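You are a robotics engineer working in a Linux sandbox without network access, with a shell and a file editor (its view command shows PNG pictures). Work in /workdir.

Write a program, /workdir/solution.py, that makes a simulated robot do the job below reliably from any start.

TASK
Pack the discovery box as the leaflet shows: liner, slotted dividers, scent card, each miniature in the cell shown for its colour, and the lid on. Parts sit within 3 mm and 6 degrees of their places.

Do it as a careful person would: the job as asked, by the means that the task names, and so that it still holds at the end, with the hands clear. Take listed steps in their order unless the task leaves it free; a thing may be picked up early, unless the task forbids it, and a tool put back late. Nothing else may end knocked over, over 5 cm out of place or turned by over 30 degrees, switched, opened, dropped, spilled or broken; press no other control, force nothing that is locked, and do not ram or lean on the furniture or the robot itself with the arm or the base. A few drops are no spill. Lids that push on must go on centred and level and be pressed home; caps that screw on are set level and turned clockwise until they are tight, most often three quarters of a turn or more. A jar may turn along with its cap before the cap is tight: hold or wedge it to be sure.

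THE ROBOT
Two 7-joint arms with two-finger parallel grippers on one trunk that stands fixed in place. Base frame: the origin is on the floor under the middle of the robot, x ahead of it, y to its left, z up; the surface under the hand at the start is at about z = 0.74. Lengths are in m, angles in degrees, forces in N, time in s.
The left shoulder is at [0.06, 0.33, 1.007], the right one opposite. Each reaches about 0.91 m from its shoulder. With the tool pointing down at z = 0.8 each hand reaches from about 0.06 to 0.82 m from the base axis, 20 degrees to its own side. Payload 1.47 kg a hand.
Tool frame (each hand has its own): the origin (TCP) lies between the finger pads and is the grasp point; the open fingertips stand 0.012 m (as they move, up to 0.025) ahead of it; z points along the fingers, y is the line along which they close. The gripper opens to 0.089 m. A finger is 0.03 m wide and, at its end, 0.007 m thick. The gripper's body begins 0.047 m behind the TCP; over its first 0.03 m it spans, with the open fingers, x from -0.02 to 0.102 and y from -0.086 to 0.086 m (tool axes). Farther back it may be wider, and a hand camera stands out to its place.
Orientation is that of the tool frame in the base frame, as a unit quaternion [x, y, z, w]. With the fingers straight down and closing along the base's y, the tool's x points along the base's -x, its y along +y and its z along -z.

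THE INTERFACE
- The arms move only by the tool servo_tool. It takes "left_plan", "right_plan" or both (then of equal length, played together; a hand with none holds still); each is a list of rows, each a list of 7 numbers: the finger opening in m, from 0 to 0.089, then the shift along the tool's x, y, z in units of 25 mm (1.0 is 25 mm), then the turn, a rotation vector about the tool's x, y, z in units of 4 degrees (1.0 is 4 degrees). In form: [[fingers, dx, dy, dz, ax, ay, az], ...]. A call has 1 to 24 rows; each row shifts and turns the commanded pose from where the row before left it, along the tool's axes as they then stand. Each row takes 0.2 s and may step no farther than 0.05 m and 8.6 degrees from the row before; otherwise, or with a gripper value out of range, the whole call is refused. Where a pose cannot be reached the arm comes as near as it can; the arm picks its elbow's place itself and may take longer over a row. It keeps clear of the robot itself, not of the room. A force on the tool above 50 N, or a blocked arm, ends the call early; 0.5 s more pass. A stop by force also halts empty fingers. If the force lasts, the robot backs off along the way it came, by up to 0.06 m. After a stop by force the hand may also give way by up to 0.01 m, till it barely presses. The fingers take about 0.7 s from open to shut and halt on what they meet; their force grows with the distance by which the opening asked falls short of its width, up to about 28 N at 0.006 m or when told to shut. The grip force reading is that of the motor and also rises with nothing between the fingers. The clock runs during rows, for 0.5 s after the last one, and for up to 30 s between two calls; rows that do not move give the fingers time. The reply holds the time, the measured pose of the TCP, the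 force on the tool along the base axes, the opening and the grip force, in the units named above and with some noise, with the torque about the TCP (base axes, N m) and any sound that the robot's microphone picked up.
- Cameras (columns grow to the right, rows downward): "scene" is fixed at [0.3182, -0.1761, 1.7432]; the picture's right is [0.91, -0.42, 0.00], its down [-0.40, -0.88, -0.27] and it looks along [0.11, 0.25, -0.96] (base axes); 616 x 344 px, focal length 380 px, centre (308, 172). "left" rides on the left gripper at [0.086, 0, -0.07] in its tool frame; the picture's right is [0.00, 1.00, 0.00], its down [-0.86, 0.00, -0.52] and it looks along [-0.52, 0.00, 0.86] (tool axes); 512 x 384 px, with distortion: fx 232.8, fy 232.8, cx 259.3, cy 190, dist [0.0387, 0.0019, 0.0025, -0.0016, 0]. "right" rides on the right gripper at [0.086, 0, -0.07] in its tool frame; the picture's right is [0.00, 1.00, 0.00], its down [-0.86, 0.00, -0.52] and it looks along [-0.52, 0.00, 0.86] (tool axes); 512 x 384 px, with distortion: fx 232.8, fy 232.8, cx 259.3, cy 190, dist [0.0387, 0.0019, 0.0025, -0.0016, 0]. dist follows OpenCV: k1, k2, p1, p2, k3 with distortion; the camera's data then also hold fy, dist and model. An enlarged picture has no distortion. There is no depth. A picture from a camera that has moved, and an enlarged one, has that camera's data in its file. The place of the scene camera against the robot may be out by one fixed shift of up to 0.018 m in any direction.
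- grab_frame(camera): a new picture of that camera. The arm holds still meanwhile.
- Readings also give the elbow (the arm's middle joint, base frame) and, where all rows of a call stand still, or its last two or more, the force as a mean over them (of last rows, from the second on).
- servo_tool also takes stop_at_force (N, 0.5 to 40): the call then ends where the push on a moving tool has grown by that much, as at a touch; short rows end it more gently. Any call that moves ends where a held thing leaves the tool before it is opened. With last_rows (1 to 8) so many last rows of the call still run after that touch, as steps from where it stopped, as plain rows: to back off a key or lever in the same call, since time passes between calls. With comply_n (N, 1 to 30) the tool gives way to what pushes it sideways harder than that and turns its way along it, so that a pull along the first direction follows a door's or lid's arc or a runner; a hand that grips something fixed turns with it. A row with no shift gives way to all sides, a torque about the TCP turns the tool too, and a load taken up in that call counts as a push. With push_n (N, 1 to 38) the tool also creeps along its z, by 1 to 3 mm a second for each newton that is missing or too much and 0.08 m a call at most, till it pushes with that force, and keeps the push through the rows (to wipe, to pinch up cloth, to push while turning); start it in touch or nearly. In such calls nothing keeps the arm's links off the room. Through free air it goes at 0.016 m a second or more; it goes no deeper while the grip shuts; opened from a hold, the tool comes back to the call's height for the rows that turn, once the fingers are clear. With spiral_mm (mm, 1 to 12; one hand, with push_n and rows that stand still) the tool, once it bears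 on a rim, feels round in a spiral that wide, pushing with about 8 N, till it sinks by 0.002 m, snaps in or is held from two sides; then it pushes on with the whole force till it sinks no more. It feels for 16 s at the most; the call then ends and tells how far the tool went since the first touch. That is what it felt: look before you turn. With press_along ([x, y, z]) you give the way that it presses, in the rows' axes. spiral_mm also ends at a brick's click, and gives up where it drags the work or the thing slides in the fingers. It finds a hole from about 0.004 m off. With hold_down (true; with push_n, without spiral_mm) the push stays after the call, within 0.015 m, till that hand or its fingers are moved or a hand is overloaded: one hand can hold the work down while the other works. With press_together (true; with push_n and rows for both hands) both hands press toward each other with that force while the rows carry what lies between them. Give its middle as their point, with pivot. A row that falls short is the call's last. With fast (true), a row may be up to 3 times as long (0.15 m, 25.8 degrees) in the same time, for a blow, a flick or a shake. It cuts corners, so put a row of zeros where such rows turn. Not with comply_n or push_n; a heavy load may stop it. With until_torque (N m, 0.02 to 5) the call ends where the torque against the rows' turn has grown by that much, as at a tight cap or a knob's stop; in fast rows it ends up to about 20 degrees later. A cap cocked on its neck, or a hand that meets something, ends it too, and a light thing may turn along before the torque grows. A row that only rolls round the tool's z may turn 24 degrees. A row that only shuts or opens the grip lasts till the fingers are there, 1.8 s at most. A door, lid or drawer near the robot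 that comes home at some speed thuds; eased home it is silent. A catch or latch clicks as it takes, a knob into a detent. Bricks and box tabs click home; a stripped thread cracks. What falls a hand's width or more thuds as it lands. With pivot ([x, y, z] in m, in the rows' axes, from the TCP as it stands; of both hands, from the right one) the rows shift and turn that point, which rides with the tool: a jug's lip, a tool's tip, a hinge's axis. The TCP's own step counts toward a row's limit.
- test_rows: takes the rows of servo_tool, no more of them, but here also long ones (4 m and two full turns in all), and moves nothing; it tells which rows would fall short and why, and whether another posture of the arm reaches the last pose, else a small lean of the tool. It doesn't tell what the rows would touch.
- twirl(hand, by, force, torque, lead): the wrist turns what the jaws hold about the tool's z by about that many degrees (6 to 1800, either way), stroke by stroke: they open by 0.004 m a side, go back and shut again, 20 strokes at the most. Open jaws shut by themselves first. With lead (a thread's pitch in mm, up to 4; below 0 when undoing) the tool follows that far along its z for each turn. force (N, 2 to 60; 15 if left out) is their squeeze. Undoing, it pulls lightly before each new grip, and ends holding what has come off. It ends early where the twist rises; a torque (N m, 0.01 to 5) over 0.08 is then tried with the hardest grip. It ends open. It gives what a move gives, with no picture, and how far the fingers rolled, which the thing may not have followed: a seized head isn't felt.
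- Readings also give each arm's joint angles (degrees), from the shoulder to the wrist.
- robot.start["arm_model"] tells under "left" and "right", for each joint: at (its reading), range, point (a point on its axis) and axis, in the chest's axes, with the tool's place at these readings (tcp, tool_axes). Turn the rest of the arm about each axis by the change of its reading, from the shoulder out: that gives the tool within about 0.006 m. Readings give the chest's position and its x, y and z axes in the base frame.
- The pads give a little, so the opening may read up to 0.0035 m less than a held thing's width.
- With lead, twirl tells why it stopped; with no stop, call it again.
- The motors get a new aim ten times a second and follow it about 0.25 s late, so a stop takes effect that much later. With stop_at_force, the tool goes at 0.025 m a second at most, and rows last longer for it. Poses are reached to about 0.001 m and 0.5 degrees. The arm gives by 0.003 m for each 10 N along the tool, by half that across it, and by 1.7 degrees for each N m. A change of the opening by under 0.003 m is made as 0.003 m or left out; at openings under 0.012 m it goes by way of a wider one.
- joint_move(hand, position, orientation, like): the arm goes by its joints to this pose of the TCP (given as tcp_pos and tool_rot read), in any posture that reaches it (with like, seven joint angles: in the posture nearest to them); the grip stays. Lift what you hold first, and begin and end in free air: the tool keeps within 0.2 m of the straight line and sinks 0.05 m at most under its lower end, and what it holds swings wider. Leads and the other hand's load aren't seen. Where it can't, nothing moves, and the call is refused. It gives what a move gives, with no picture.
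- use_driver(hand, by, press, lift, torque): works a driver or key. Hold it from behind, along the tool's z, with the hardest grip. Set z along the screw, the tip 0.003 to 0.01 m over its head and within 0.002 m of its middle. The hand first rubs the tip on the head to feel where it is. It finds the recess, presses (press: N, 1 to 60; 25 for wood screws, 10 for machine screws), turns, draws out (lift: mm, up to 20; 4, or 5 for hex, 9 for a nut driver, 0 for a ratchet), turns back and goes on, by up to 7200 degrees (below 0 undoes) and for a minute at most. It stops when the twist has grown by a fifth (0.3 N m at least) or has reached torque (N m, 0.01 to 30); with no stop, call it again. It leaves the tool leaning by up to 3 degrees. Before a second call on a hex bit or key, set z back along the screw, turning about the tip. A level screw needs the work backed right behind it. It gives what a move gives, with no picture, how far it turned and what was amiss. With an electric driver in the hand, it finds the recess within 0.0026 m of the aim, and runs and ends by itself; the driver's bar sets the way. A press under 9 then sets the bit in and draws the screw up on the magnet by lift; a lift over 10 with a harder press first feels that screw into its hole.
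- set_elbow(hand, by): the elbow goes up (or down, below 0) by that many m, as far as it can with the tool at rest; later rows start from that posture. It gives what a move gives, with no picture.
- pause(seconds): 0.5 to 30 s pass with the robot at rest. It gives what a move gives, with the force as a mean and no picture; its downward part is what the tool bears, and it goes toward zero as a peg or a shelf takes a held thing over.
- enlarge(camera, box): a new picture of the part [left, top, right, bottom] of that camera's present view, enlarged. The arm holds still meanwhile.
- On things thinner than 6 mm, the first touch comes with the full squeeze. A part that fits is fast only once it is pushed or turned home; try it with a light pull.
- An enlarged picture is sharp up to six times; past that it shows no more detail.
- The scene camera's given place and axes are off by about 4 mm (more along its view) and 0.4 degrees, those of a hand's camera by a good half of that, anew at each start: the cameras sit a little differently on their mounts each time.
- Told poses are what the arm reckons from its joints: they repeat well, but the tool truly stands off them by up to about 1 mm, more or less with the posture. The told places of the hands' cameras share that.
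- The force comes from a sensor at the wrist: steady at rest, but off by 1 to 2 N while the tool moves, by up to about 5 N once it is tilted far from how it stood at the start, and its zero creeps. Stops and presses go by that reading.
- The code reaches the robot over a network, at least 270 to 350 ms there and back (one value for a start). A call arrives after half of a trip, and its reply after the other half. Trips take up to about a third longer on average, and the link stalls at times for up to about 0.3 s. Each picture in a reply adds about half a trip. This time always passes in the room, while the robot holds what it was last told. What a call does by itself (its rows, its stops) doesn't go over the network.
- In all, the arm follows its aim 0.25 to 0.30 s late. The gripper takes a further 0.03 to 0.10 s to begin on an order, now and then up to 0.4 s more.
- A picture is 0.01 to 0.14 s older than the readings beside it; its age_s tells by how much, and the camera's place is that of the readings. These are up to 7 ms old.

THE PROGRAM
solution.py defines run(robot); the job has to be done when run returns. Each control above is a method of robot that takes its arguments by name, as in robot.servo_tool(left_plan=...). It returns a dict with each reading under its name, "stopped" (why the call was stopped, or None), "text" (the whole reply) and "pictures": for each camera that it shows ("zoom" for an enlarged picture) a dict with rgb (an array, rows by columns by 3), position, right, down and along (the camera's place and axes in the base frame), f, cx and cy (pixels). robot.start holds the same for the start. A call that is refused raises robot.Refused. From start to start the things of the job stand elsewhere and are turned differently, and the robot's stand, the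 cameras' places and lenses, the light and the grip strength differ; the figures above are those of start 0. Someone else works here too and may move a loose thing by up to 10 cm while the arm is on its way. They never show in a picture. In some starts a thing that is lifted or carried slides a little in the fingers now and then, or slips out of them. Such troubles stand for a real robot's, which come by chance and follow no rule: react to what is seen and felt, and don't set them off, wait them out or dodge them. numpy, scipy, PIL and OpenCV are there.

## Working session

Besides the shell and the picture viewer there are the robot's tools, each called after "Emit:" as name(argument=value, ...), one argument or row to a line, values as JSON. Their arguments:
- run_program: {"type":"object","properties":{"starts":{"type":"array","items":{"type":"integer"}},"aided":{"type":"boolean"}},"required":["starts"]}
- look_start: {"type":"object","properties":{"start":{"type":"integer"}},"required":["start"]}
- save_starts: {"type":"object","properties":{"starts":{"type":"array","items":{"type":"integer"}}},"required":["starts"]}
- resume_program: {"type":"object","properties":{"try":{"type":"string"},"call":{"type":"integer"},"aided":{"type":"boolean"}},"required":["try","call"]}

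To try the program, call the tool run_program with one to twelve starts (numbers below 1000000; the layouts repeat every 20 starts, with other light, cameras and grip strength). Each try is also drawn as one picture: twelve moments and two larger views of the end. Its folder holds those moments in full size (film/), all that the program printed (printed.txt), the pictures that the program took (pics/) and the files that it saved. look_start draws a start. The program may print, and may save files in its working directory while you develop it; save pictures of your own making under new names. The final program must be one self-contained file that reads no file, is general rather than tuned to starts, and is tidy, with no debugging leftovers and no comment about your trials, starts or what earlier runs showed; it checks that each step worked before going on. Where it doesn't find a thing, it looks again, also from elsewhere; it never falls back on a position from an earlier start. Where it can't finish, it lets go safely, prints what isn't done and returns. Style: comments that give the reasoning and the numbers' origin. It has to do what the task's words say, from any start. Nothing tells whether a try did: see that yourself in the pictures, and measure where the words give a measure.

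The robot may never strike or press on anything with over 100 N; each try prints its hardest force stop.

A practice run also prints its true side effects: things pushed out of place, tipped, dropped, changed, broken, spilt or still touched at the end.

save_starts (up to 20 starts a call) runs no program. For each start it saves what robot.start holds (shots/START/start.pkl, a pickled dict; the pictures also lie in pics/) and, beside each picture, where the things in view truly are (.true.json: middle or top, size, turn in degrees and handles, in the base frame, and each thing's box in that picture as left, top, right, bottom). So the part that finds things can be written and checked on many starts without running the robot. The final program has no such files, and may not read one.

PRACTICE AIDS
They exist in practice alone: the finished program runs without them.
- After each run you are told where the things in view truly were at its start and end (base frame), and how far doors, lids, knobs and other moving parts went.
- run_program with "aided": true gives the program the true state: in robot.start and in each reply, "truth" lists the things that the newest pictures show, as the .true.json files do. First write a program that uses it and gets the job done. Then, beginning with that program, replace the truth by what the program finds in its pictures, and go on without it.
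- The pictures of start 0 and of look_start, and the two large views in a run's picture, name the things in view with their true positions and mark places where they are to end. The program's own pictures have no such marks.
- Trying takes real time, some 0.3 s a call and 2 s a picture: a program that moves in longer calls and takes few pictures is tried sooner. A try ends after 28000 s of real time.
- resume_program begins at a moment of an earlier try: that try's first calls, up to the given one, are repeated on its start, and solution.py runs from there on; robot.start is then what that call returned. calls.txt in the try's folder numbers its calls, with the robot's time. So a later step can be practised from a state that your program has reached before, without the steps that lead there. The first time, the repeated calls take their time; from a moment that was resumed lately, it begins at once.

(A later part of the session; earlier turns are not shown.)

```bash
cd /workdir && cat build.sh && wc -l src/*.py && cat src/a_geom.py src/b_shapes.py
```

```text
#!/bin/bash
cd /workdir
if [ "$1" = final ]; then cat src/[a-z]_*.py > solution.py; else cat src/[a-z]_*.py src/dev_hooks.py $1 > solution.py; fi
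python3 -m py_compile solution.py && wc -l solution.py
  103 src/a_geom.py
  323 src/b_shapes.py
  261 src/c_vision.py
  188 src/d_arm.py
   76 src/dev_hooks.py
  434 src/e_job.py
 1385 total
import itertools
from functools import cached_property

import cv2
import numpy as np
from scipy import ndimage, optimize
from scipy.spatial.transform import Rotation

# All lengths are mm and all angles degrees; metres appear only at the robot's interface.
TABLE = 740.0
X, Y, Z = np.eye(3)


class Trouble(Exception):
    """A step did not work; whoever catches it looks again and retries."""


# ---------------------------------------------------------------- poses (4 x 4 matrices)

def pose(position=(0, 0, 0), turn=(0, 0, 0)):
    """A pose from a position and a rotation vector."""
    T = np.eye(4)
    T[:3, :3] = Rotation.from_rotvec(np.radians(turn)).as_matrix()
    T[:3, 3] = position
    return T


def upright(x=0.0, y=0.0, z=0.0, yaw=0.0):
    return pose((x, y, z), (0, 0, yaw))


def tool_down(position, yaw, lean=0.0):
    """Fingers down and the camera on the side that `yaw` points away from. With `lean` the
    fingers swing toward the camera's side, which brings the camera over them."""
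    return upright(*position, yaw) @ pose(turn=(0, 180 + lean, 0))


def finger_tip(gap):
    """How far the fingertips stand ahead of the TCP; the fingers swing on links."""
    return np.interp(gap, (0, 20, 50, 89), (24.4, 25.1, 22.5, 12))


def raised(T, height):
    return upright(z=height) @ T


def inverse(T):
    return np.linalg.inv(T)


def apply(T, points):
    return np.asarray(points, float) @ T[:3, :3].T + T[:3, 3]


def turn_of(T):
    return np.degrees(Rotation.from_matrix(T[:3, :3]).as_rotvec())


def difference(A, B):
    """How far apart two poses are, as (mm, degrees)."""
    D = inverse(A) @ B
    return np.linalg.norm(D[:3, 3]), np.linalg.norm(turn_of(D))


def yaw_of(T):
    """Heading of a thing or a tool, read from its y axis, which a lean leaves level."""
    return np.degrees(np.arctan2(-T[0, 1], T[1, 1]))


def tilt_of(T):
    return np.degrees(np.arccos(np.clip(T[2, 2], -1, 1)))


def wrap(angle):
    return (angle + 180) % 360 - 180


def unit(v):
    return v / np.maximum(np.linalg.norm(v, axis=-1, keepdims=True), 1e-9)


def block(x, y, z):
    """A solid block from its three (low, high) ranges."""
    return np.sort(np.array([x, y, z], float), axis=1).T


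def corners_of(solid, margin=0.0):
    return np.array(list(itertools.product(*zip(solid[0] - margin, solid[1] + margin))))


def hidden(points, eye, solids):
    """Which points have one of the (pose, block) solids between them and the eye."""
    out = np.zeros(len(points), bool)
    for T, (low, high) in solids:
        into = inverse(T)
        p = apply(into, points)
        ray = apply(into, eye) - p
        ray[np.abs(ray) < 1e-9] = 1e-9
        a, b = (low - p) / ray, (high - p) / ray
        enter, leave = np.minimum(a, b).max(1), np.maximum(a, b).min(1)
        out |= (leave > np.maximum(enter, 0.002)) & (enter < 1)
    return out

# ---------------------------------------------------------------- the parts of the kit
# Their sizes were measured by fitting these outlines to close-ups from several sides.

def edge(start, end, inward, channel, sign=1, radius=0.0, step=2.5):
    """Sample points along an edge. `inward` points to the part's side of it, where the picture's
    `channel` is higher (sign 1), lower (-1) or just different (0). With a radius, the line is the
    axis of a rounding, whose outline depends on the view."""
    start, end = np.array(start, float), np.array(end, float)
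    count = max(1, round(np.linalg.norm(end - start) / step))
    along = unit(end - start)
    return [(*(start + (end - start) * (i + 0.5) / count), *along, *inward,
             CHANNELS.index(channel), sign, radius) for i in range(count)]


def placed(T, outline, eye):
    """The edges of outline(eye) for something that stands at T."""
    R = T[:3, :3]
    return [(*apply(T, e[:3]), *R @ e[3:6], *R @ e[6:9], *e[9:])
            for e in outline(apply(inverse(T), eye))]


def four_sides(eye, one_side):
    """The edges of one_side(k, eye), which describes side k as if it faced +y, on all sides."""
    return [e for k in range(4)
            for e in placed(upright(yaw=90 * k), lambda local: one_side(k, local), eye)]


def walls(outer, inner, height):
    """Four walls from the outer and inner (x low, x high, y low, y high)."""
    return [block((outer[0], inner[0]), outer[2:], (0, height)),
            block((inner[1], outer[1]), outer[2:], (0, height)),
            block(outer[:2], (outer[2], inner[2]), (0, height)),
            block(outer[:2], (inner[3], outer[3]), (0, height))]


def square_ring(inner, outer):
    return lambda x, y: (np.maximum(abs(x), abs(y)) >= inner) & (np.maximum(abs(x), abs(y)) < outer)


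def round_ring(inner, outer):
    return lambda x, y: (np.hypot(x, y) >= inner) & (np.hypot(x, y) < outer)


def strips(x_from, x_to, y_middles, half_width):
    """Strips along x, on both sides of the y axis."""
    return lambda x, y: ((abs(x) >= x_from) & (abs(x) < x_to)
                         & np.any([abs(y - middle) < half_width for middle in y_middles], 0))


class Shape:
    """A kind of part, with its origin under its middle.

    extent        the block that holds it
    solids        blocks that hide what lies behind them
    outline(eye)  the edges that show from `eye`, for measuring its pose
    pattern       (weight, colours, height, region) terms by which it is spotted on the table
    grips(lean)   tool poses that hold it; the fingers then read `width`"""

    turns = range(0, 90, 4)  # headings at which the pattern is tried
    guesses = (0, 90)  # further turns that only the outline can tell apart
    symmetry = 2  # in how many headings it looks and fits the same
    spread = (2, 2, 1, 1, 1, 2)  # of a spotted pose; it may stand on the edge of the 2 mm mat
    leans = (0,)

    def pinch(self, tips, yaw, lean=0.0):
        """The tool pose that has the middle of the fingertips at `tips`."""
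        return tool_down(tips, yaw, lean) @ pose((0, 0, -finger_tip(self.width)))


class Box(Shape):
    half, height, wall, floor = (58.5, 61.4), 30.0, 3.0, 3.0
    extent = block((-58.5, 58.5), (-61.4, 61.4), (0, 30))
    solids = walls((-57.5, 57.5, -60.4, 60.4), (-55.8, 55.8, -58.7, 58.7), 29)
    pattern = [(0.6, "maroon", 18, square_ring(45, 58)), (0.4, "maroon", 18, square_ring(0, 30)),
               (-0.7, "maroon", 18, square_ring(66, 76)), (-1, "gold", 40, square_ring(0, 20))]

    def outline(self, eye):
        def side(k, eye):
            out, r = self.half[1 - k % 2], 1.0
            top, inner = self.height - r, out - self.wall
            if eye[1] > out:
                return edge((-52, out - r, r), (52, out - r, r), Z, "maroon", radius=r)
            return (edge((-54, out - r, top), (54, out - r, top), -Y - Z, "maroon", radius=r)
                    + edge((-50, inner, self.floor), (50, inner, self.floor), Y, "any", 0, step=5))
        return four_sides(eye, side)


class Liner(Shape):
    """Origin under the middle of the nine cells; the card's pocket is on the +y side."""
    height, inner, groove_end, pitch, width = 40.0, 48.5, 51.5, 33.0, 6.0
    pocket = (54.2, 57.5)
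    offset = 2.9  # from the cells' middle to the middle of the outer walls
    extent = block((-54.5, 54.5), (-54.5, 60.3), (0, 40))
    solids = walls((-54.2, 54.2, -54.2, 60), (-48.8, 48.8, -48.8, 48.8), 39.7)
    pattern = [(1.2, "white", 41, square_ring(50, 55)), (-0.7, "white", 41, square_ring(0, 35)),
               (-0.5, "white", 41, square_ring(62, 70))]
    guesses, symmetry = (0, 90, 180, 270), 1

    def outline(self, eye):
        top, inner = self.height, self.inner

        def side(k, eye):
            edges = []
            for a, b in ((-46, -20), (-13, 13), (20, 46)):
                edges += edge((a, inner, top), (b, inner, top), Y, "light")
            for x in (-self.pitch / 2, self.pitch / 2):
                edges += edge((x - 1, self.groove_end, top), (x + 1, self.groove_end, top), Y, "light")
                if eye[1] < 0 and abs(eye[0] - x) < -0.6 * eye[1]:
                    for s in (-1, 1):
                        edges += edge((x + 1.4 * s, inner, 5), (x + 1.4 * s, inner, 34), s * X,
                                      "light", step=5)
            if k == 0:
                for y, inward in zip(self.pocket, (-Y, Y)):
                    edges += edge((-46, y, top), (46, y, top), inward, "light")
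            return edges
        return four_sides(eye, side)

    def grips(self, lean):
        """By the middle of a plain wall, 11 deep: the liner stands 13 out of the box."""
        return [upright(yaw=wall) @ self.pinch((0, -self.groove_end, self.height - 11), yaw)
                for wall in (-90, 0, 90) for yaw in (0, 180)]


class Plate(Shape):
    """A divider or the card, standing on edge along x."""
    depth = 10.0  # of the grip

    def __init__(self, length, width, height, colour, channel, sign):
        self.length, self.width, self.height = length, width, height
        self.colour, self.channel, self.sign = colour, channel, sign
        self.extent = block((-length / 2, length / 2), (-width / 2, width / 2), (0, height))
        self.solids = [self.extent + [[0.3], [-0.3]]]

    def outline(self, eye):
        low, high = self.extent
        middle = (low + high) / 2
        edges = []
        for axis in range(3):
            i, j = [k for k in range(3) if k != axis]
            for si, sj in itertools.product((0, 1), repeat=2):
                start = middle.copy()
                start[i], start[j] = self.extent[si, i], self.extent[sj, j]
                outward, end = np.sign(start - middle), start.copy()
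                facing = ((eye - start) * outward > 0).sum()
                if axis != 1 and facing == 1:
                    start[axis], end[axis] = low[axis] + 1.5, high[axis] - 1.5
                    edges += edge(start, end, -outward, self.channel, self.sign, step=1.5)
                elif axis == 1 and facing and abs(eye[1]) < 15:
                    # Seen edge-on, only these short edges tell where it ends, so they count often.
                    start[1], end[1] = -0.1, 0.1
                    look = (self.channel, self.sign) if facing == 1 else ("any", 0)
                    edges += 12 * edge(start, end, -outward, *look)
        return [e for e in edges if abs(abs(e[0]) - Liner.pitch / 2) > 3.5]

    def grips(self, lean):
        return [self.pinch((0, 0, self.height - self.depth), yaw) for yaw in (0, 180)]


BLACK_DIVIDER = Plate(102, 2, 36, "black", "warm", -1)
YELLOW_DIVIDER = Plate(102, 2, 36, "gold", "yellow", 1)
CARD = Plate(85, 1, 58, "white", "light", 1)


class Rack(Shape):
    """A wooden block on a wooden table: it is known by the plates that still stand in it."""
    extent = block((-63, 63), (-78, 78), (0, 22))
    slots = (-60, -30, 0, 30, 60)
    turns, guesses, symmetry = range(0, 360, 4), (0,), 1

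    def __init__(self):
        self.plates = [(BLACK_DIVIDER, upright(0, -60, 12)), (BLACK_DIVIDER, upright(0, -30, 12)),
                       (YELLOW_DIVIDER, upright(0, 0, 12)), (YELLOW_DIVIDER, upright(0, 30, 12)),
                       (CARD, upright(0, 60, 4))]

    @property
    def solids(self):
        return [self.extent] + [plate.extent + T[:3, 3] + [[0.3], [-0.3]] for plate, T in self.plates]

    @property
    def pattern(self):
        filled = {T[1, 3]: plate.colour for plate, T in self.plates}
        terms = []
        for y in self.slots:
            colour, height = (filled[y], 35) if y in filled else ("black", 22)
            terms += [(0.4, colour, height, strips(0, 48, [y], 2)),
                      (-0.3, colour, height, strips(58, 66, [y], 4)),
                      (-0.15, colour, height, strips(0, 48, [y - 15, y + 15], 2))]
        return terms

    def outline(self, eye):
        return [e for plate, T in self.plates for e in placed(T, plate.outline, eye)]


class Miniature(Shape):
    """A clear glass block with a coloured core, a label on each side and a round cap."""
    half, height, width = 14.5, 56.0, 14.2
    extent = block((-14.5, 14.5), (-14.5, 14.5), (0, 56))
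    solids = [block((-9, 9), (-9, 9), (3, 30)), block((-4.9, 4.9), (-4.9, 4.9), (33, 55.5))]
    turns, guesses, symmetry = (0,), range(0, 90, 15), 4
    spread = (1.5, 1.5, 1, 2, 2, 5)
    leans = (0, 10, 20, 33, 45)

    def __init__(self, colour):
        self.colour = colour
        self.pattern = [(0.5, colour, 54, round_ring(0, 6)), (0.5, colour, 32, round_ring(0, 11)),
                        (-2, colour, 32, round_ring(26, 36))]

    def outline(self, eye):
        def side(k, eye):
            edges = []
            if abs(eye[1]) < 25:  # the rounded top edges of the core and of the glass
                edges += edge((-7, 9, 31.3), (7, 9, 31.3), -Y - Z, "any", 0, radius=3, step=1)
                edges += edge((-9, 13, 34.3), (9, 13, 34.3), -Y - Z, "any", 0, radius=1.5, step=2)
            if eye[1] - self.half > 0.2 * eye[2]:
                for z, inward in ((12.5, Z), (23.5, -Z)):
                    edges += edge((-9, 14.7, z), (9, 14.7, z), inward, "light", step=1)
                for s in (-1, 1):
                    edges += edge((10 * s, 14.7, 13), (10 * s, 14.7, 23), -s * X, "light", step=1.5)
            return edges
        edges = four_sides(eye, side)
        for angle in np.radians(np.arange(0, 360, 10)):
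            out = np.array([np.cos(angle), np.sin(angle), 0])
            if out @ eye < 0 or np.hypot(*eye[:2]) < 25:
                point, along = self.width / 2 * out + self.height * Z, np.cross(Z, out)
                edges += edge(point - 0.1 * along, point + 0.1 * along, -out, "any", 0)
        return edges

    def grips(self, lean):
        """By the cap, 12 deep. Leaning fingers move up and along, so that the lower corner of
        their 30 wide tips still clears the liner's top at 40."""
        slope = np.sin(np.radians(lean))
        return [self.pinch((0, 0, 44 + 4 * slope), yaw, lean) @ pose((12 * slope, 0, 0))
                for yaw in (0, 90, 180, 270)]


class Lid(Shape):
    """Too wide for the fingers, so it is held by its bow, which lies along x."""
    half, height, ribbon, width = Box.half, 40.0, 8.2, 19.0
    extent = block((-58.5, 58.5), (-61.4, 61.4), (0, 59))
    solids = [block((-58, 58), (-61, 61), (0.5, 39.5)), block((-37, 37), (-10.5, 10.5), (40, 59))]

    @property
    def pattern(self):
        def ribbons(x, y):
            return square_ring(0, 57)(x, y) & (np.minimum(abs(x), abs(y)) < 7)

        def quarters(x, y):
            return square_ring(0, 57)(x, y) & (np.minimum(abs(x), abs(y)) > 11)
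        return [(0.7, "gold", 40, ribbons), (0.3, "maroon", 40, quarters), (-0.7, "gold", 40, quarters)]

    def outline(self, eye):
        def side(k, eye):
            out, top, edges = self.half[1 - k % 2], self.height, []
            for s in (-1, 1):
                ends = (s * 11, out, top), (s * 56, out, top)
                edges += edge(*ends, -Y, "maroon") if eye[1] < out else edge(*ends, -Y, "any", 0)
                edges += edge((s * self.ribbon, 12, top), (s * self.ribbon, out - 2, top), s * X,
                              "maroon")
                if eye[1] > out + 10:
                    edges += edge((s * 11, out, 0), (s * 56, out, 0), Z, "any", 0, step=5)
            return edges
        return four_sides(eye, side)

    def grips(self, lean):
        return [self.pinch((0, 0, self.height + 2.5), yaw) for yaw in (0, 180)]


class Leaflet(Shape):
    """A board of 420 x 300 that leans back by 30 degrees; the origin is under its lower edge."""
    extent = block((-210, 210), (0, 400), (0, 264))
    solids = []
    board = pose((0, 0, 4), (-30, 0, 0))
    plan = pose((101.6, 0, 45.2))  # the drawing "from above", on the board
    scale = 0.556  # of that drawing
    pattern = [(0.6, "white", 4, strips(0, 205, [10], 10)), (0.2, "wood", 4, strips(0, 205, [-13], 9)),
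               (0.2, "wood", 4, strips(218, 238, [5], 15)), (-0.3, "white", 4, strips(0, 205, [-13], 9)),
               (-0.3, "white", 4, strips(218, 238, [0], 10))]
    turns = range(-120, -59, 2)  # it faces the robot

    def drawn(self, x, y):
        """Where the drawing shows the point x, y of the box; it has the card at the top."""
        return apply(self.board @ self.plan, (self.scale * x, 0, self.scale * y))

    def outline(self, eye):
        corners = [self.drawn(sx * Box.half[0], sy * Box.half[1])
                   for sx, sy in ((-1, -1), (1, -1), (1, 1), (-1, 1))]
        return [e for a, b in zip(corners, corners[1:] + corners[:1])
                for e in edge(a, b, self.drawn(0, 0) - (a + b) / 2, "light", -1)]


class Thing:
    """A part whose pose is kept relative to what carries it: the table (None), another part or
    an arm."""

    def __init__(self, name, shape, T=None):
        self.name, self.shape, self.carrier, self.local = name, shape, None, T

    @property
    def pose(self):
        return self.local if self.carrier is None else self.carrier.pose @ self.local

    @pose.setter
    def pose(self, T):
        self.local = T if self.carrier is None else inverse(self.carrier.pose) @ T

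    def ride_on(self, carrier):
        T = self.pose
        self.carrier = carrier
        self.pose = T

    def solids(self):
        return [(self.pose, solid) for solid in self.shape.solids]

    def corners(self, margin=0.0):
        return apply(self.pose, corners_of(self.shape.extent, margin))

    def inset(self, points):
        """How far inside its footprint the points are; negative outside."""
        flat = apply(inverse(self.pose), points)[..., :2]
        low, high = self.shape.extent[:, :2]
        return np.minimum(flat - low, high - flat).min(-1)
```

```bash
cd /workdir && cat src/c_vision.py src/d_arm.py
```

```text
# ---------------------------------------------------------------- pictures and outline fitting

# Mixes of R, G, B. "maroon" and "yellow" are near zero on wood, so shadows barely show in them.
CHANNEL_MIX = {"light": (0, 0.3, 0.7), "warm": (0.8, 0.2, 0), "maroon": (1, -1.3, 0),
               "yellow": (0.5, 0.5, -1.6)}
CHANNELS = [*CHANNEL_MIX, "any"]

# Hue, half its range, and the ranges of saturation and of brightness (wood is 1), as measured
# in pictures balanced on the table's wood. The first nine are the miniatures' colours.
COLOURS = {
    "red": (2, 10, 0.42, 2, 0.62, 9), "orange": (24, 8, 0.52, 2, 0.7, 9),
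    "yellow": (45, 8, 0.52, 2, 0.7, 9), "green": (112, 28, 0.24, 2, 0.4, 9),
    "teal": (180, 22, 0.26, 2, 0.45, 9), "blue": (228, 18, 0.3, 2, 0.45, 9),
    "purple": (272, 24, 0.24, 2, 0.4, 9), "pink": (337, 16, 0.2, 0.5, 0.78, 9),
    "white": (0, 360, -1, 0.17, 0.8, 9),
    "maroon": (352, 18, 0.17, 2, 0.2, 0.95), "gold": (40, 10, 0.52, 2, 0.3, 9),
    "black": (0, 360, -1, 2, -1, 0.42), "wood": (35, 10, 0.22, 0.5, 0.55, 9),
    "mat": (0, 360, -1, 0.15, 0.35, 0.75)}
SCENTS = list(COLOURS)[:9]
WOOD = np.array([1, 0.85, 0.64])  # its colour where paper comes out neutral


def wood_in(rgb):
    """The colour that the table's wood has in a wide picture, or None if it shows too little."""
    hue, saturation, value = cv2.split(cv2.cvtColor(rgb.astype(np.float32) / 255, cv2.COLOR_RGB2HSV))
    wooden = (abs(hue - 40) < 13) & (abs(saturation - 0.4) < 0.15) & (value > 0.3)
    return np.median(rgb[wooden], 0) if wooden.mean() > 0.05 else None


class View:
    """A picture without distortion, with the pose of its camera and the solids that are known
    to stand in the way."""

    def __init__(self, picture, mount_error=np.eye(4), solids=(), wood=180 * WOOD):
        self.rgb = picture["rgb"]
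        self.focal = np.array([picture["f"], picture.get("fy", picture["f"])], float)
        self.centre = np.array([picture["cx"], picture["cy"]], float)
        if picture.get("dist") is not None:
            K = np.array([[self.focal[0], 0, self.centre[0]], [0, self.focal[1], self.centre[1]],
                          [0, 0, 1]])
            self.rgb = cv2.undistort(self.rgb, K, np.array(picture["dist"], float))
        axes = np.column_stack([picture[k] for k in ("right", "down", "along")])
        self.told = pose(1000 * np.array(picture["position"]),
                         np.degrees(Rotation.from_matrix(axes).as_rotvec()))
        self.pose = self.told @ mount_error
        self.solids, self.wood = list(solids), wood
        self.smooth = cv2.GaussianBlur(self.rgb.astype(np.float32), (0, 0), 0.6)
        self.image = self.smooth * (180 / max(float(np.percentile(self.smooth.max(2), 85)), 20))

    @property
    def eye(self):
        return self.pose[:3, 3]

    def project(self, points):
        c = apply(inverse(self.pose), points)
        return c[..., :2] / np.maximum(c[..., 2:], 1) * self.focal + self.centre

    def inside(self, pixels, margin=0):
        size = np.array(self.rgb.shape[1::-1])
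        return np.all((pixels >= margin) & (pixels <= size - 1 - margin), axis=-1)

    def sample(self, image, points):
        """The image's values at an array (rows x columns x 3) of points."""
        return cv2.remap(image, self.project(points).astype(np.float32), None, cv2.INTER_LINEAR)

    @cached_property
    def open(self):
        """1 where the picture shows the room rather than the hand or what it holds."""
        height, width = self.rgb.shape[:2]
        pixels = np.dstack(np.meshgrid(np.arange(0, width, 4), np.arange(0, height, 4)))
        rays = np.dstack([(pixels - self.centre) / self.focal, np.ones(pixels.shape[:2])])
        free = ~hidden(apply(self.pose, 400 * rays.reshape(-1, 3)), self.eye, self.solids)
        free = cv2.resize(free.reshape(rays.shape[:2]).astype(np.float32), (width, height))
        return cv2.erode(free * self.rgb.any(2), np.ones((7, 7)))

    @cached_property
    def hsv(self):
        return cv2.cvtColor((self.smooth * WOOD / self.wood).astype(np.float32), cv2.COLOR_RGB2HSV)


def likeness(hsv, colour):
    """From 0 to 1, how well pixels have a colour; the borders of its ranges are soft."""
    middle, reach, palest, deepest, darkest, lightest = COLOURS[colour]
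    hue, saturation, value = np.moveaxis(hsv, -1, 0)
    margins = [(reach - abs(wrap(hue - middle))) / 4, (saturation - palest) / 0.08,
               (deepest - saturation) / 0.08, (value - darkest) / 0.1, (lightest - value) / 0.1]
    return np.clip(np.minimum.reduce(margins) + 0.5, 0, 1).astype(np.float32)


class TableMap:
    """Views laid over each other on a level grid, to spot things by their colour patterns."""
    cell = 2.0

    def __init__(self, views, low, high):
        self.views, self.layers = views, {}
        x, y = np.meshgrid(*(np.arange(a, b, self.cell) for a, b in zip(low, high)))
        self.points = np.dstack([x, y, np.full(x.shape, TABLE)])

    def layer(self, colour, height):
        """In what share of the views the points at this height have the colour."""
        if (colour, height) not in self.layers:
            points, total, seen = self.points + height * Z, 0, 0
            for view in self.views:
                # Glare pales what is seen from straight above, and flat views smear it.
                slope = np.linalg.norm((points - view.eye)[..., :2], axis=2) / (view.eye[2] - TABLE)
                weight = np.interp(slope, (0.1, 0.3, 1, 1.5), (0.3, 1, 1, 0))
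                weight *= view.sample(view.open, points)
                total += weight * view.sample(likeness(view.hsv, colour), points)
                seen += weight
            self.layers[colour, height] = (total / np.maximum(seen, 0.2)).astype(np.float32)
        return self.layers[colour, height]

    def spot(self, shape, allowed, turns):
        """The pose where the shape's pattern fits best, and its score: about 1 for a clear find."""
        reach = np.ceil((np.abs(shape.extent[:, 0]).max() * 1.2 + 35) / self.cell)
        x, y = np.meshgrid(*2 * [np.arange(-reach, reach + 1) * self.cell])
        best = (None, -np.inf)
        for yaw in turns:
            cos, sin = np.cos(np.radians(yaw)), np.sin(np.radians(yaw))
            kernels = {}
            for weight, colour, height, region in shape.pattern:
                mask = region(cos * x + sin * y, cos * y - sin * x)
                kernels[colour, height] = kernels.get((colour, height), 0) + weight * mask / mask.sum()
            score = sum(cv2.filter2D(self.layer(*key), -1, kernel) for key, kernel in kernels.items())
            score[~allowed] = -np.inf
            cell = np.unravel_index(score.argmax(), score.shape)
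            if score[cell] > best[1]:
                best = (upright(*self.points[cell], yaw), score[cell])
        return best


class Edges:
    """The visible edge samples of a shape at pose T in one view, and the contrast that the
    picture shows across each of them, up to `reach` mm to either side."""

    def __init__(self, view, shape, T, reach):
        table = np.array(shape.outline(apply(inverse(T), view.eye))).reshape(-1, 12)
        points = apply(T, table[:, :3])
        along, inward = table[:, 3:6] @ T[:3, :3].T, table[:, 6:9] @ T[:3, :3].T
        across = unit(np.cross(along, points - view.eye))
        across *= np.where(np.sum(across * inward, 1) < 0, -1, 1)[:, None]
        points -= across * table[:, 11:]
        solids = view.solids + [(T, solid) for solid in shape.solids]
        keep = view.inside(view.project(points), 4) & ~hidden(points, view.eye, solids)
        self.points, self.across, table = points[keep], across[keep], table[keep]
        self.view, self.count = view, int(keep.sum())
        if not self.count:
            return
        self.pixel = np.median(apply(inverse(view.pose), self.points)[:, 2]) / view.focal[0]
        self.step = self.pixel / 2
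        half = int(reach / self.step) + 4
        self.offsets = np.arange(-half + 1, half) * self.step
        line = self.points[:, None] + np.outer(np.arange(-half, half + 1), self.step)[None] \
            * self.across[:, None]
        profile = sum(view.sample(view.image, line + k * self.pixel * along[keep][:, None])
                      for k in (-1.5, 0, 1.5)) / 3
        slope = profile[:, 2:] - profile[:, :-2]
        self.contrast = np.linalg.norm(slope, axis=2) / 1.7
        for index, mix in enumerate(CHANNEL_MIX.values()):
            rows = table[:, 9] == index
            self.contrast[rows] = slope[rows] @ mix * table[rows, 10:11]

    def rates(self, pivot):
        """How far each sample moves across its edge per mm and degree of motion about `pivot`."""
        turn = np.radians(np.cross(self.points - pivot[:3, 3], self.across))
        return np.hstack([self.across @ pivot[:3, :3], turn @ pivot[:3, :3]])

    def votes(self, blur):
        """Contrast squashed to 0..1, so that no strong stray edge outvotes several true ones."""
        strength = np.maximum(self.contrast, 0)
        votes = ndimage.maximum_filter1d(strength / (strength + 8), 1 + 2 * int(blur / self.step), 1)
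        return ndimage.gaussian_filter1d(votes, max(0.5 * blur / self.step, 0.5), 1)

    def nearest(self, reach):
        """Offset to each sample's best edge, and whether it stands out from the grain."""
        c = self.contrast
        peak = np.zeros(c.shape, bool)
        peak[:, 1:-1] = (c[:, 1:-1] >= c[:, 2:]) & (c[:, 1:-1] > c[:, :-2]) & (c[:, 1:-1] > 2.5)
        merit = peak * np.sqrt(np.abs(c)) * np.exp(-(self.offsets / reach) ** 2)
        j = np.clip(merit.argmax(1), 1, c.shape[1] - 2)
        rows = np.arange(self.count)
        left, top, right = c[rows, j - 1], c[rows, j], c[rows, j + 1]
        fine = np.clip(0.5 * (left - right) / np.minimum(left - 2 * top + right, -1e-6), -1, 1)
        return self.offsets[j] + fine * self.step, peak[rows, j]


class Fit:
    def __init__(self, T, matched=0.0, count=0):
        self.pose, self.matched, self.count = T, matched, count


def moved_about(pivot, motion):
    return pivot @ pose(motion[:3], motion[3:]) @ inverse(pivot)


def search_grid(views, shape, T, pivot, spread):
    """The best start for a fit, from a grid over the three least certain freedoms."""
    seen = [e for e in (Edges(view, shape, T, 0) for view in views) if e.count]
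    if not seen:
        return T
    lever = np.percentile(np.abs(np.vstack([e.rates(pivot) for e in seen])), 85, axis=0)
    span = 2.5 * spread * lever
    blur = max(span.max() / 10, 0.4)
    axes = [np.zeros(1)] * 6
    for k in np.argsort(-span)[:3]:
        axes[k] = np.linspace(-2.5, 2.5, 1 + 2 * int(np.ceil(1.5 * span[k] / blur))) * spread[k]
    grid = np.array(list(itertools.product(*axes)))
    score = np.zeros(len(grid))
    for edges in (Edges(e.view, shape, T, 2.5 * span.max() + 1) for e in seen):
        votes = edges.votes(blur)
        for rates, row in zip(edges.rates(pivot), votes):
            score += np.interp(grid @ rates, edges.offsets, row, left=0, right=0)
    score *= 1 - 0.01 * np.sum((grid / spread) ** 2, 1)
    return moved_about(pivot, grid[score.argmax()]) @ T


def fit(views, shape, guess, spread, pivot=None, mount_spread=None):
    """Fit a shape's outline to the views. `spread` is how far (one sigma, in shift and turn about
    `pivot`) the true pose may be from the guess. With mount_spread the views' common camera mount
    is corrected too. Fit.matched is the share of the outline that lies on edges in the picture."""
    spread = np.array(spread, float)
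    pivot = guess if pivot is None else pivot
    T = search_grid(views, shape, guess, pivot, spread)
    sigma = spread if mount_spread is None else np.r_[spread, mount_spread]
    result = Fit(T)
    for reach in (2.0, 1.4, 1.0, 0.7, 0.5, 0.5):
        rates, offsets, scales, count = [], [], [], 0
        for view in views:
            scale = max(reach, 2 * np.linalg.norm(T[:3, 3] - view.eye) / view.focal[0])
            edges = Edges(view, shape, T, 1.5 * scale)
            count += edges.count
            if edges.count:
                offset, found = edges.nearest(scale)
                J = edges.rates(pivot)
                if mount_spread is not None:
                    J = np.hstack([J, -edges.rates(view.pose)])
                rates.append(J[found])
                offsets.append(offset[found])
                scales.append(np.full(found.sum(), scale))
        if count < 8:
            return Fit(guess)
        J, offset, scale = np.vstack(rates), np.concatenate(offsets), np.concatenate(scales)
        so_far = inverse(pivot) @ T @ inverse(guess) @ pivot
        state = np.r_[so_far[:3, 3], turn_of(so_far)]
        if mount_spread is not None:
            mount = inverse(views[0].told) @ views[0].pose
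            state = np.r_[state, mount[:3, 3], turn_of(mount)]
        motion = np.zeros(len(sigma))
        for _ in range(4):
            # Neighbouring samples err together, so each counts as good to 0.7 only.
            weight = 1 / (0.7 * (1 + (2 * (offset - J @ motion) / scale) ** 2)) ** 2
            motion = np.linalg.solve(J.T @ (J * weight[:, None]) + np.diag(sigma ** -2.0),
                                     J.T @ (weight * offset) - state / sigma ** 2)
        T = moved_about(pivot, motion[:6]) @ T
        if mount_spread is not None:
            for view in views:
                view.pose = view.pose @ pose(motion[6:9], motion[9:])
        result = Fit(T, np.sum(np.abs(offset - J @ motion) < 0.6 * scale) / count, count)
    return result


# ---------------------------------------------------------------- the arms

OPEN = 88.8
CARRY = TABLE + 165  # the TCP's height in transit: a held part clears all on the table by 25
# Corners of the gripper's body and of its camera, in the tool frame.
HAND = np.vstack([corners_of(block((-35, 35), (-65, 65), (-160, -45))),
                  corners_of(block((75, 112), (-22, 22), (-100, -63))),
                  corners_of(block((-16, 16), (-25, 25), (0, 25)))])


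class Arm:
    def __init__(self, robot, side):
        self.robot, self.side, self.reading = robot, side, robot.start
        self.aim = self.pose  # the controller's commanded pose, from which rows count
        self.opening = OPEN
        self.lens = View(robot.start["pictures"][side])
        self.wood = self.lens.wood
        self.lens_distortion = robot.start["pictures"][side].get("dist", np.zeros(5))
        self.mount = inverse(self.pose) @ self.lens.told
        self.mount_error = np.eye(4)
        model = robot.start["arm_model"][side]
        joints = 1000 * np.array(model["point"])
        self.shoulder = joints[0] + 1000 * np.array(robot.start["chest position"])
        self.stretch = np.linalg.norm(joints[3] - joints[0]) + np.linalg.norm(joints[4] - joints[3])
        roll_axis, to_tcp = np.array(model["axis"][6]), 1000 * np.array(model["tcp"]) - joints[4]
        self.hand_length = abs(to_tcp @ roll_axis)
        self.wrist_offset = np.linalg.norm(np.cross(to_tcp, roll_axis))
        self.mirror = 1 if side == "left" else -1
        self.rest = tool_down((330, 400 * self.mirror, TABLE + 320), 180)

    # --- readings

    @property
    def pose(self):
        T = pose(1000 * np.array(self.reading[self.side + "_tcp_pos"]))
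        T[:3, :3] = Rotation.from_quat(self.reading[self.side + "_tool_rot"]).as_matrix()
        return T

    @property
    def gap(self):
        return 1000 * self.reading[self.side + "_finger_gap"]

    @property
    def joints(self):
        return self.reading[self.side + "_joint angles"]

    @property
    def force(self):
        return np.array(self.reading[self.side + "_contact_force"])

    def solids(self):
        """Pads, ribs and links of the fingers and the gripper's body, each 1 oversize."""
        inner, tip = self.gap / 2 - 0.5, finger_tip(self.gap) + 1
        blocks = [block((-32, 32), (-70, 70), (-160, -40))]
        for s in (-1, 1):
            blocks += [block((-16, 16), (s * inner, s * (inner + 8.5)), (-20, tip)),
                       block((-9, 9), (s * inner, s * (inner + 15)), (-20, tip - 5)),
                       block((-15, 15), (s * inner, s * (inner + 55)), (-47, tip - 40))]
        return [(self.pose, b) for b in blocks]

    # --- what the arm can reach

    def bearing(self, T):
        return np.degrees(np.arctan2(T[1, 3] - self.shoulder[1], T[0, 3] - self.shoulder[0]))

    def slack(self, T):
        """How far from fully stretched the arm is with the tool at T."""
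        flange = T[:3, 3] - self.hand_length * T[:3, 2] - self.shoulder
        ahead = flange @ T[:3, 2]
        aside = np.linalg.norm(flange - ahead * T[:3, 2])
        return self.stretch - np.hypot(ahead, aside - self.wrist_offset)

    def roll(self, T):
        """The last joint's angle at T with the elbow up: zero with the camera facing outward."""
        return self.mirror * wrap(yaw_of(T) - self.bearing(T) - 180)

    # --- moving

    def play(self, poses, opening=None, **options):
        """Run through the poses. Returns why the robot stopped early, or None."""
        self.opening = self.opening if opening is None else min(opening, OPEN)
        for first in range(0, len(poses), 24):
            rows, before = [], self.aim
            for T in poses[first:first + 24]:
                step = inverse(before) @ T
                rows.append([float(v) for v in (self.opening / 1000, *step[:3, 3] / 25,
                                                *turn_of(step) / 4)])
                before = T
            self.reading = self.robot.servo_tool(**{self.side + "_plan": rows}, **options)
            self.aim = before
            if self.reading["stopped"]:
                self.aim = self.pose
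                return self.reading["stopped"]
        return None

    def follow_reading(self, share):
        """Correct the reckoned commanded pose by part of what the arm reports."""
        error = inverse(self.aim) @ self.pose
        self.aim = self.aim @ pose(share * error[:3, 3], share * turn_of(error))

    def path(self, start, goal, roll, speed):
        """Rows from start to goal that ease in and out, turning the way the last joint allows."""
        swing = wrap(self.bearing(goal) - self.bearing(start))
        turn = min((wrap(yaw_of(goal) - yaw_of(start)) + k for k in (-360, 0, 360)),
                   key=lambda d: abs(roll + self.mirror * (d - swing)) + 0.05 * abs(d))
        turned = upright(yaw=turn) @ start
        lean = turn_of(inverse(turned) @ goal)
        shift = goal[:3, 3] - start[:3, 3]
        # Easing peaks at 1.5 times the mean step; a row may turn 8.6 degrees.
        count = int(max(np.linalg.norm(shift) / speed, (abs(turn) + np.linalg.norm(lean)) / 5.5)) + 2
        poses = []
        for t in np.arange(1, count + 1) / count:
            t = t * t * (3 - 2 * t)
            T = upright(yaw=t * turn) @ start @ pose(turn=t * lean)
            T[:3, 3] = start[:3, 3] + t * shift
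            poses.append(T)
        return poses, roll + self.mirror * (turn - swing)

    def move(self, *goals, opening=None, speed=30.0):
        """Go through free air to each goal in turn."""
        poses, start, roll = [], self.aim, self.joints[6]
        for goal in goals:
            if max(difference(start, goal)) > 0.05 or not poses:
                more, roll = self.path(start, goal, roll, speed)
                poses, start = poses + more, goal
        stopped = self.play(poses, opening)
        off, turned = difference(self.pose, goals[-1])
        if stopped or off > 4 or turned > 2:
            self.aim = self.pose
            raise Trouble(f"the {self.side} hand did not arrive ({stopped or f'{off:.0f} mm short'})")
        self.follow_reading(0.5)

    def travel(self, goal, opening=None):
        """Rise to carrying height, cross over, and come down on the goal."""
        up, over = self.aim.copy(), goal.copy()
        if np.linalg.norm(goal[:2, 3] - up[:2, 3]) < 5 and difference(up, goal)[1] < 5:
            return self.move(goal, opening=opening)
        up[2, 3], over[2, 3] = max(up[2, 3], CARRY), max(over[2, 3], CARRY)
        self.move(up, over, goal, opening=opening)

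    def feel_to(self, goal, force, step):
        """A straight move that ends at a touch. The stop comes 0.25 s late, so rows of `step` mm
        add about 4 N per mm. Returns how far short of the goal the hand ended."""
        start = self.aim
        count = max(1, int(np.ceil(difference(start, goal)[0] / step)))
        whole = inverse(start) @ goal
        poses = [start @ pose(t * whole[:3, 3], t * turn_of(whole))
                 for t in np.arange(1, count + 1) / count]
        stopped = self.play(poses, stop_at_force=force)
        short = (goal[:3, 3] - self.pose[:3, 3]) @ unit(goal[:3, 3] - start[:3, 3])
        return max(short, 0.01) if stopped else 0.0

    def grip(self, opening):
        self.play([self.aim], opening)

    # --- the hand's camera

    def looking_at(self, point, distance, yaw, lean):
        """The tool pose that has `point` a little above the middle of the picture, clear of the
        fingers: the camera looks 31 degrees off their direction, the point lies 27 off."""
        T = tool_down((0, 0, 0), yaw, lean)
        ray = np.array([-np.sin(np.radians(27)), 0, np.cos(np.radians(27))])
        T[:3, 3] = point - apply(T, self.mount[:3, 3] + distance * ray)
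        return T

    def picture(self, points=None):
        """A new picture, enlarged as far as it goes while it still holds the points."""
        height, width = self.lens.rgb.shape[:2]
        if points is not None:
            seen = apply(inverse(self.pose @ self.mount @ self.mount_error), points)
            flat = seen[:, :2] / np.maximum(seen[:, 2:], 1)
            radial = 1 + self.lens_distortion[0] * np.minimum(np.sum(flat ** 2, 1, keepdims=True), 2)
            pixels = np.clip(flat * radial * self.lens.focal + self.lens.centre, 0, (width, height))
            low, high = pixels.min(0), pixels.max(0)
            half = np.array([width, height]) / 2 * max(*(high - low) / (width, height), 1 / 6)
            middle = np.clip((low + high) / 2, half, (width, height) - half)
            if half[0] < 0.43 * width:
                box = [int(round(v)) for v in (*(middle - half), *(middle + half))]
                reply = self.robot.enlarge(camera=self.side, box=box)
                return View(reply["pictures"]["zoom"], self.mount_error, self.solids(), self.wood)
        picture = self.robot.grab_frame(camera=self.side)["pictures"][self.side]
        wood = wood_in(picture["rgb"])
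        self.wood = self.wood if wood is None else wood
        return View(picture, self.mount_error, self.solids(), self.wood)
```

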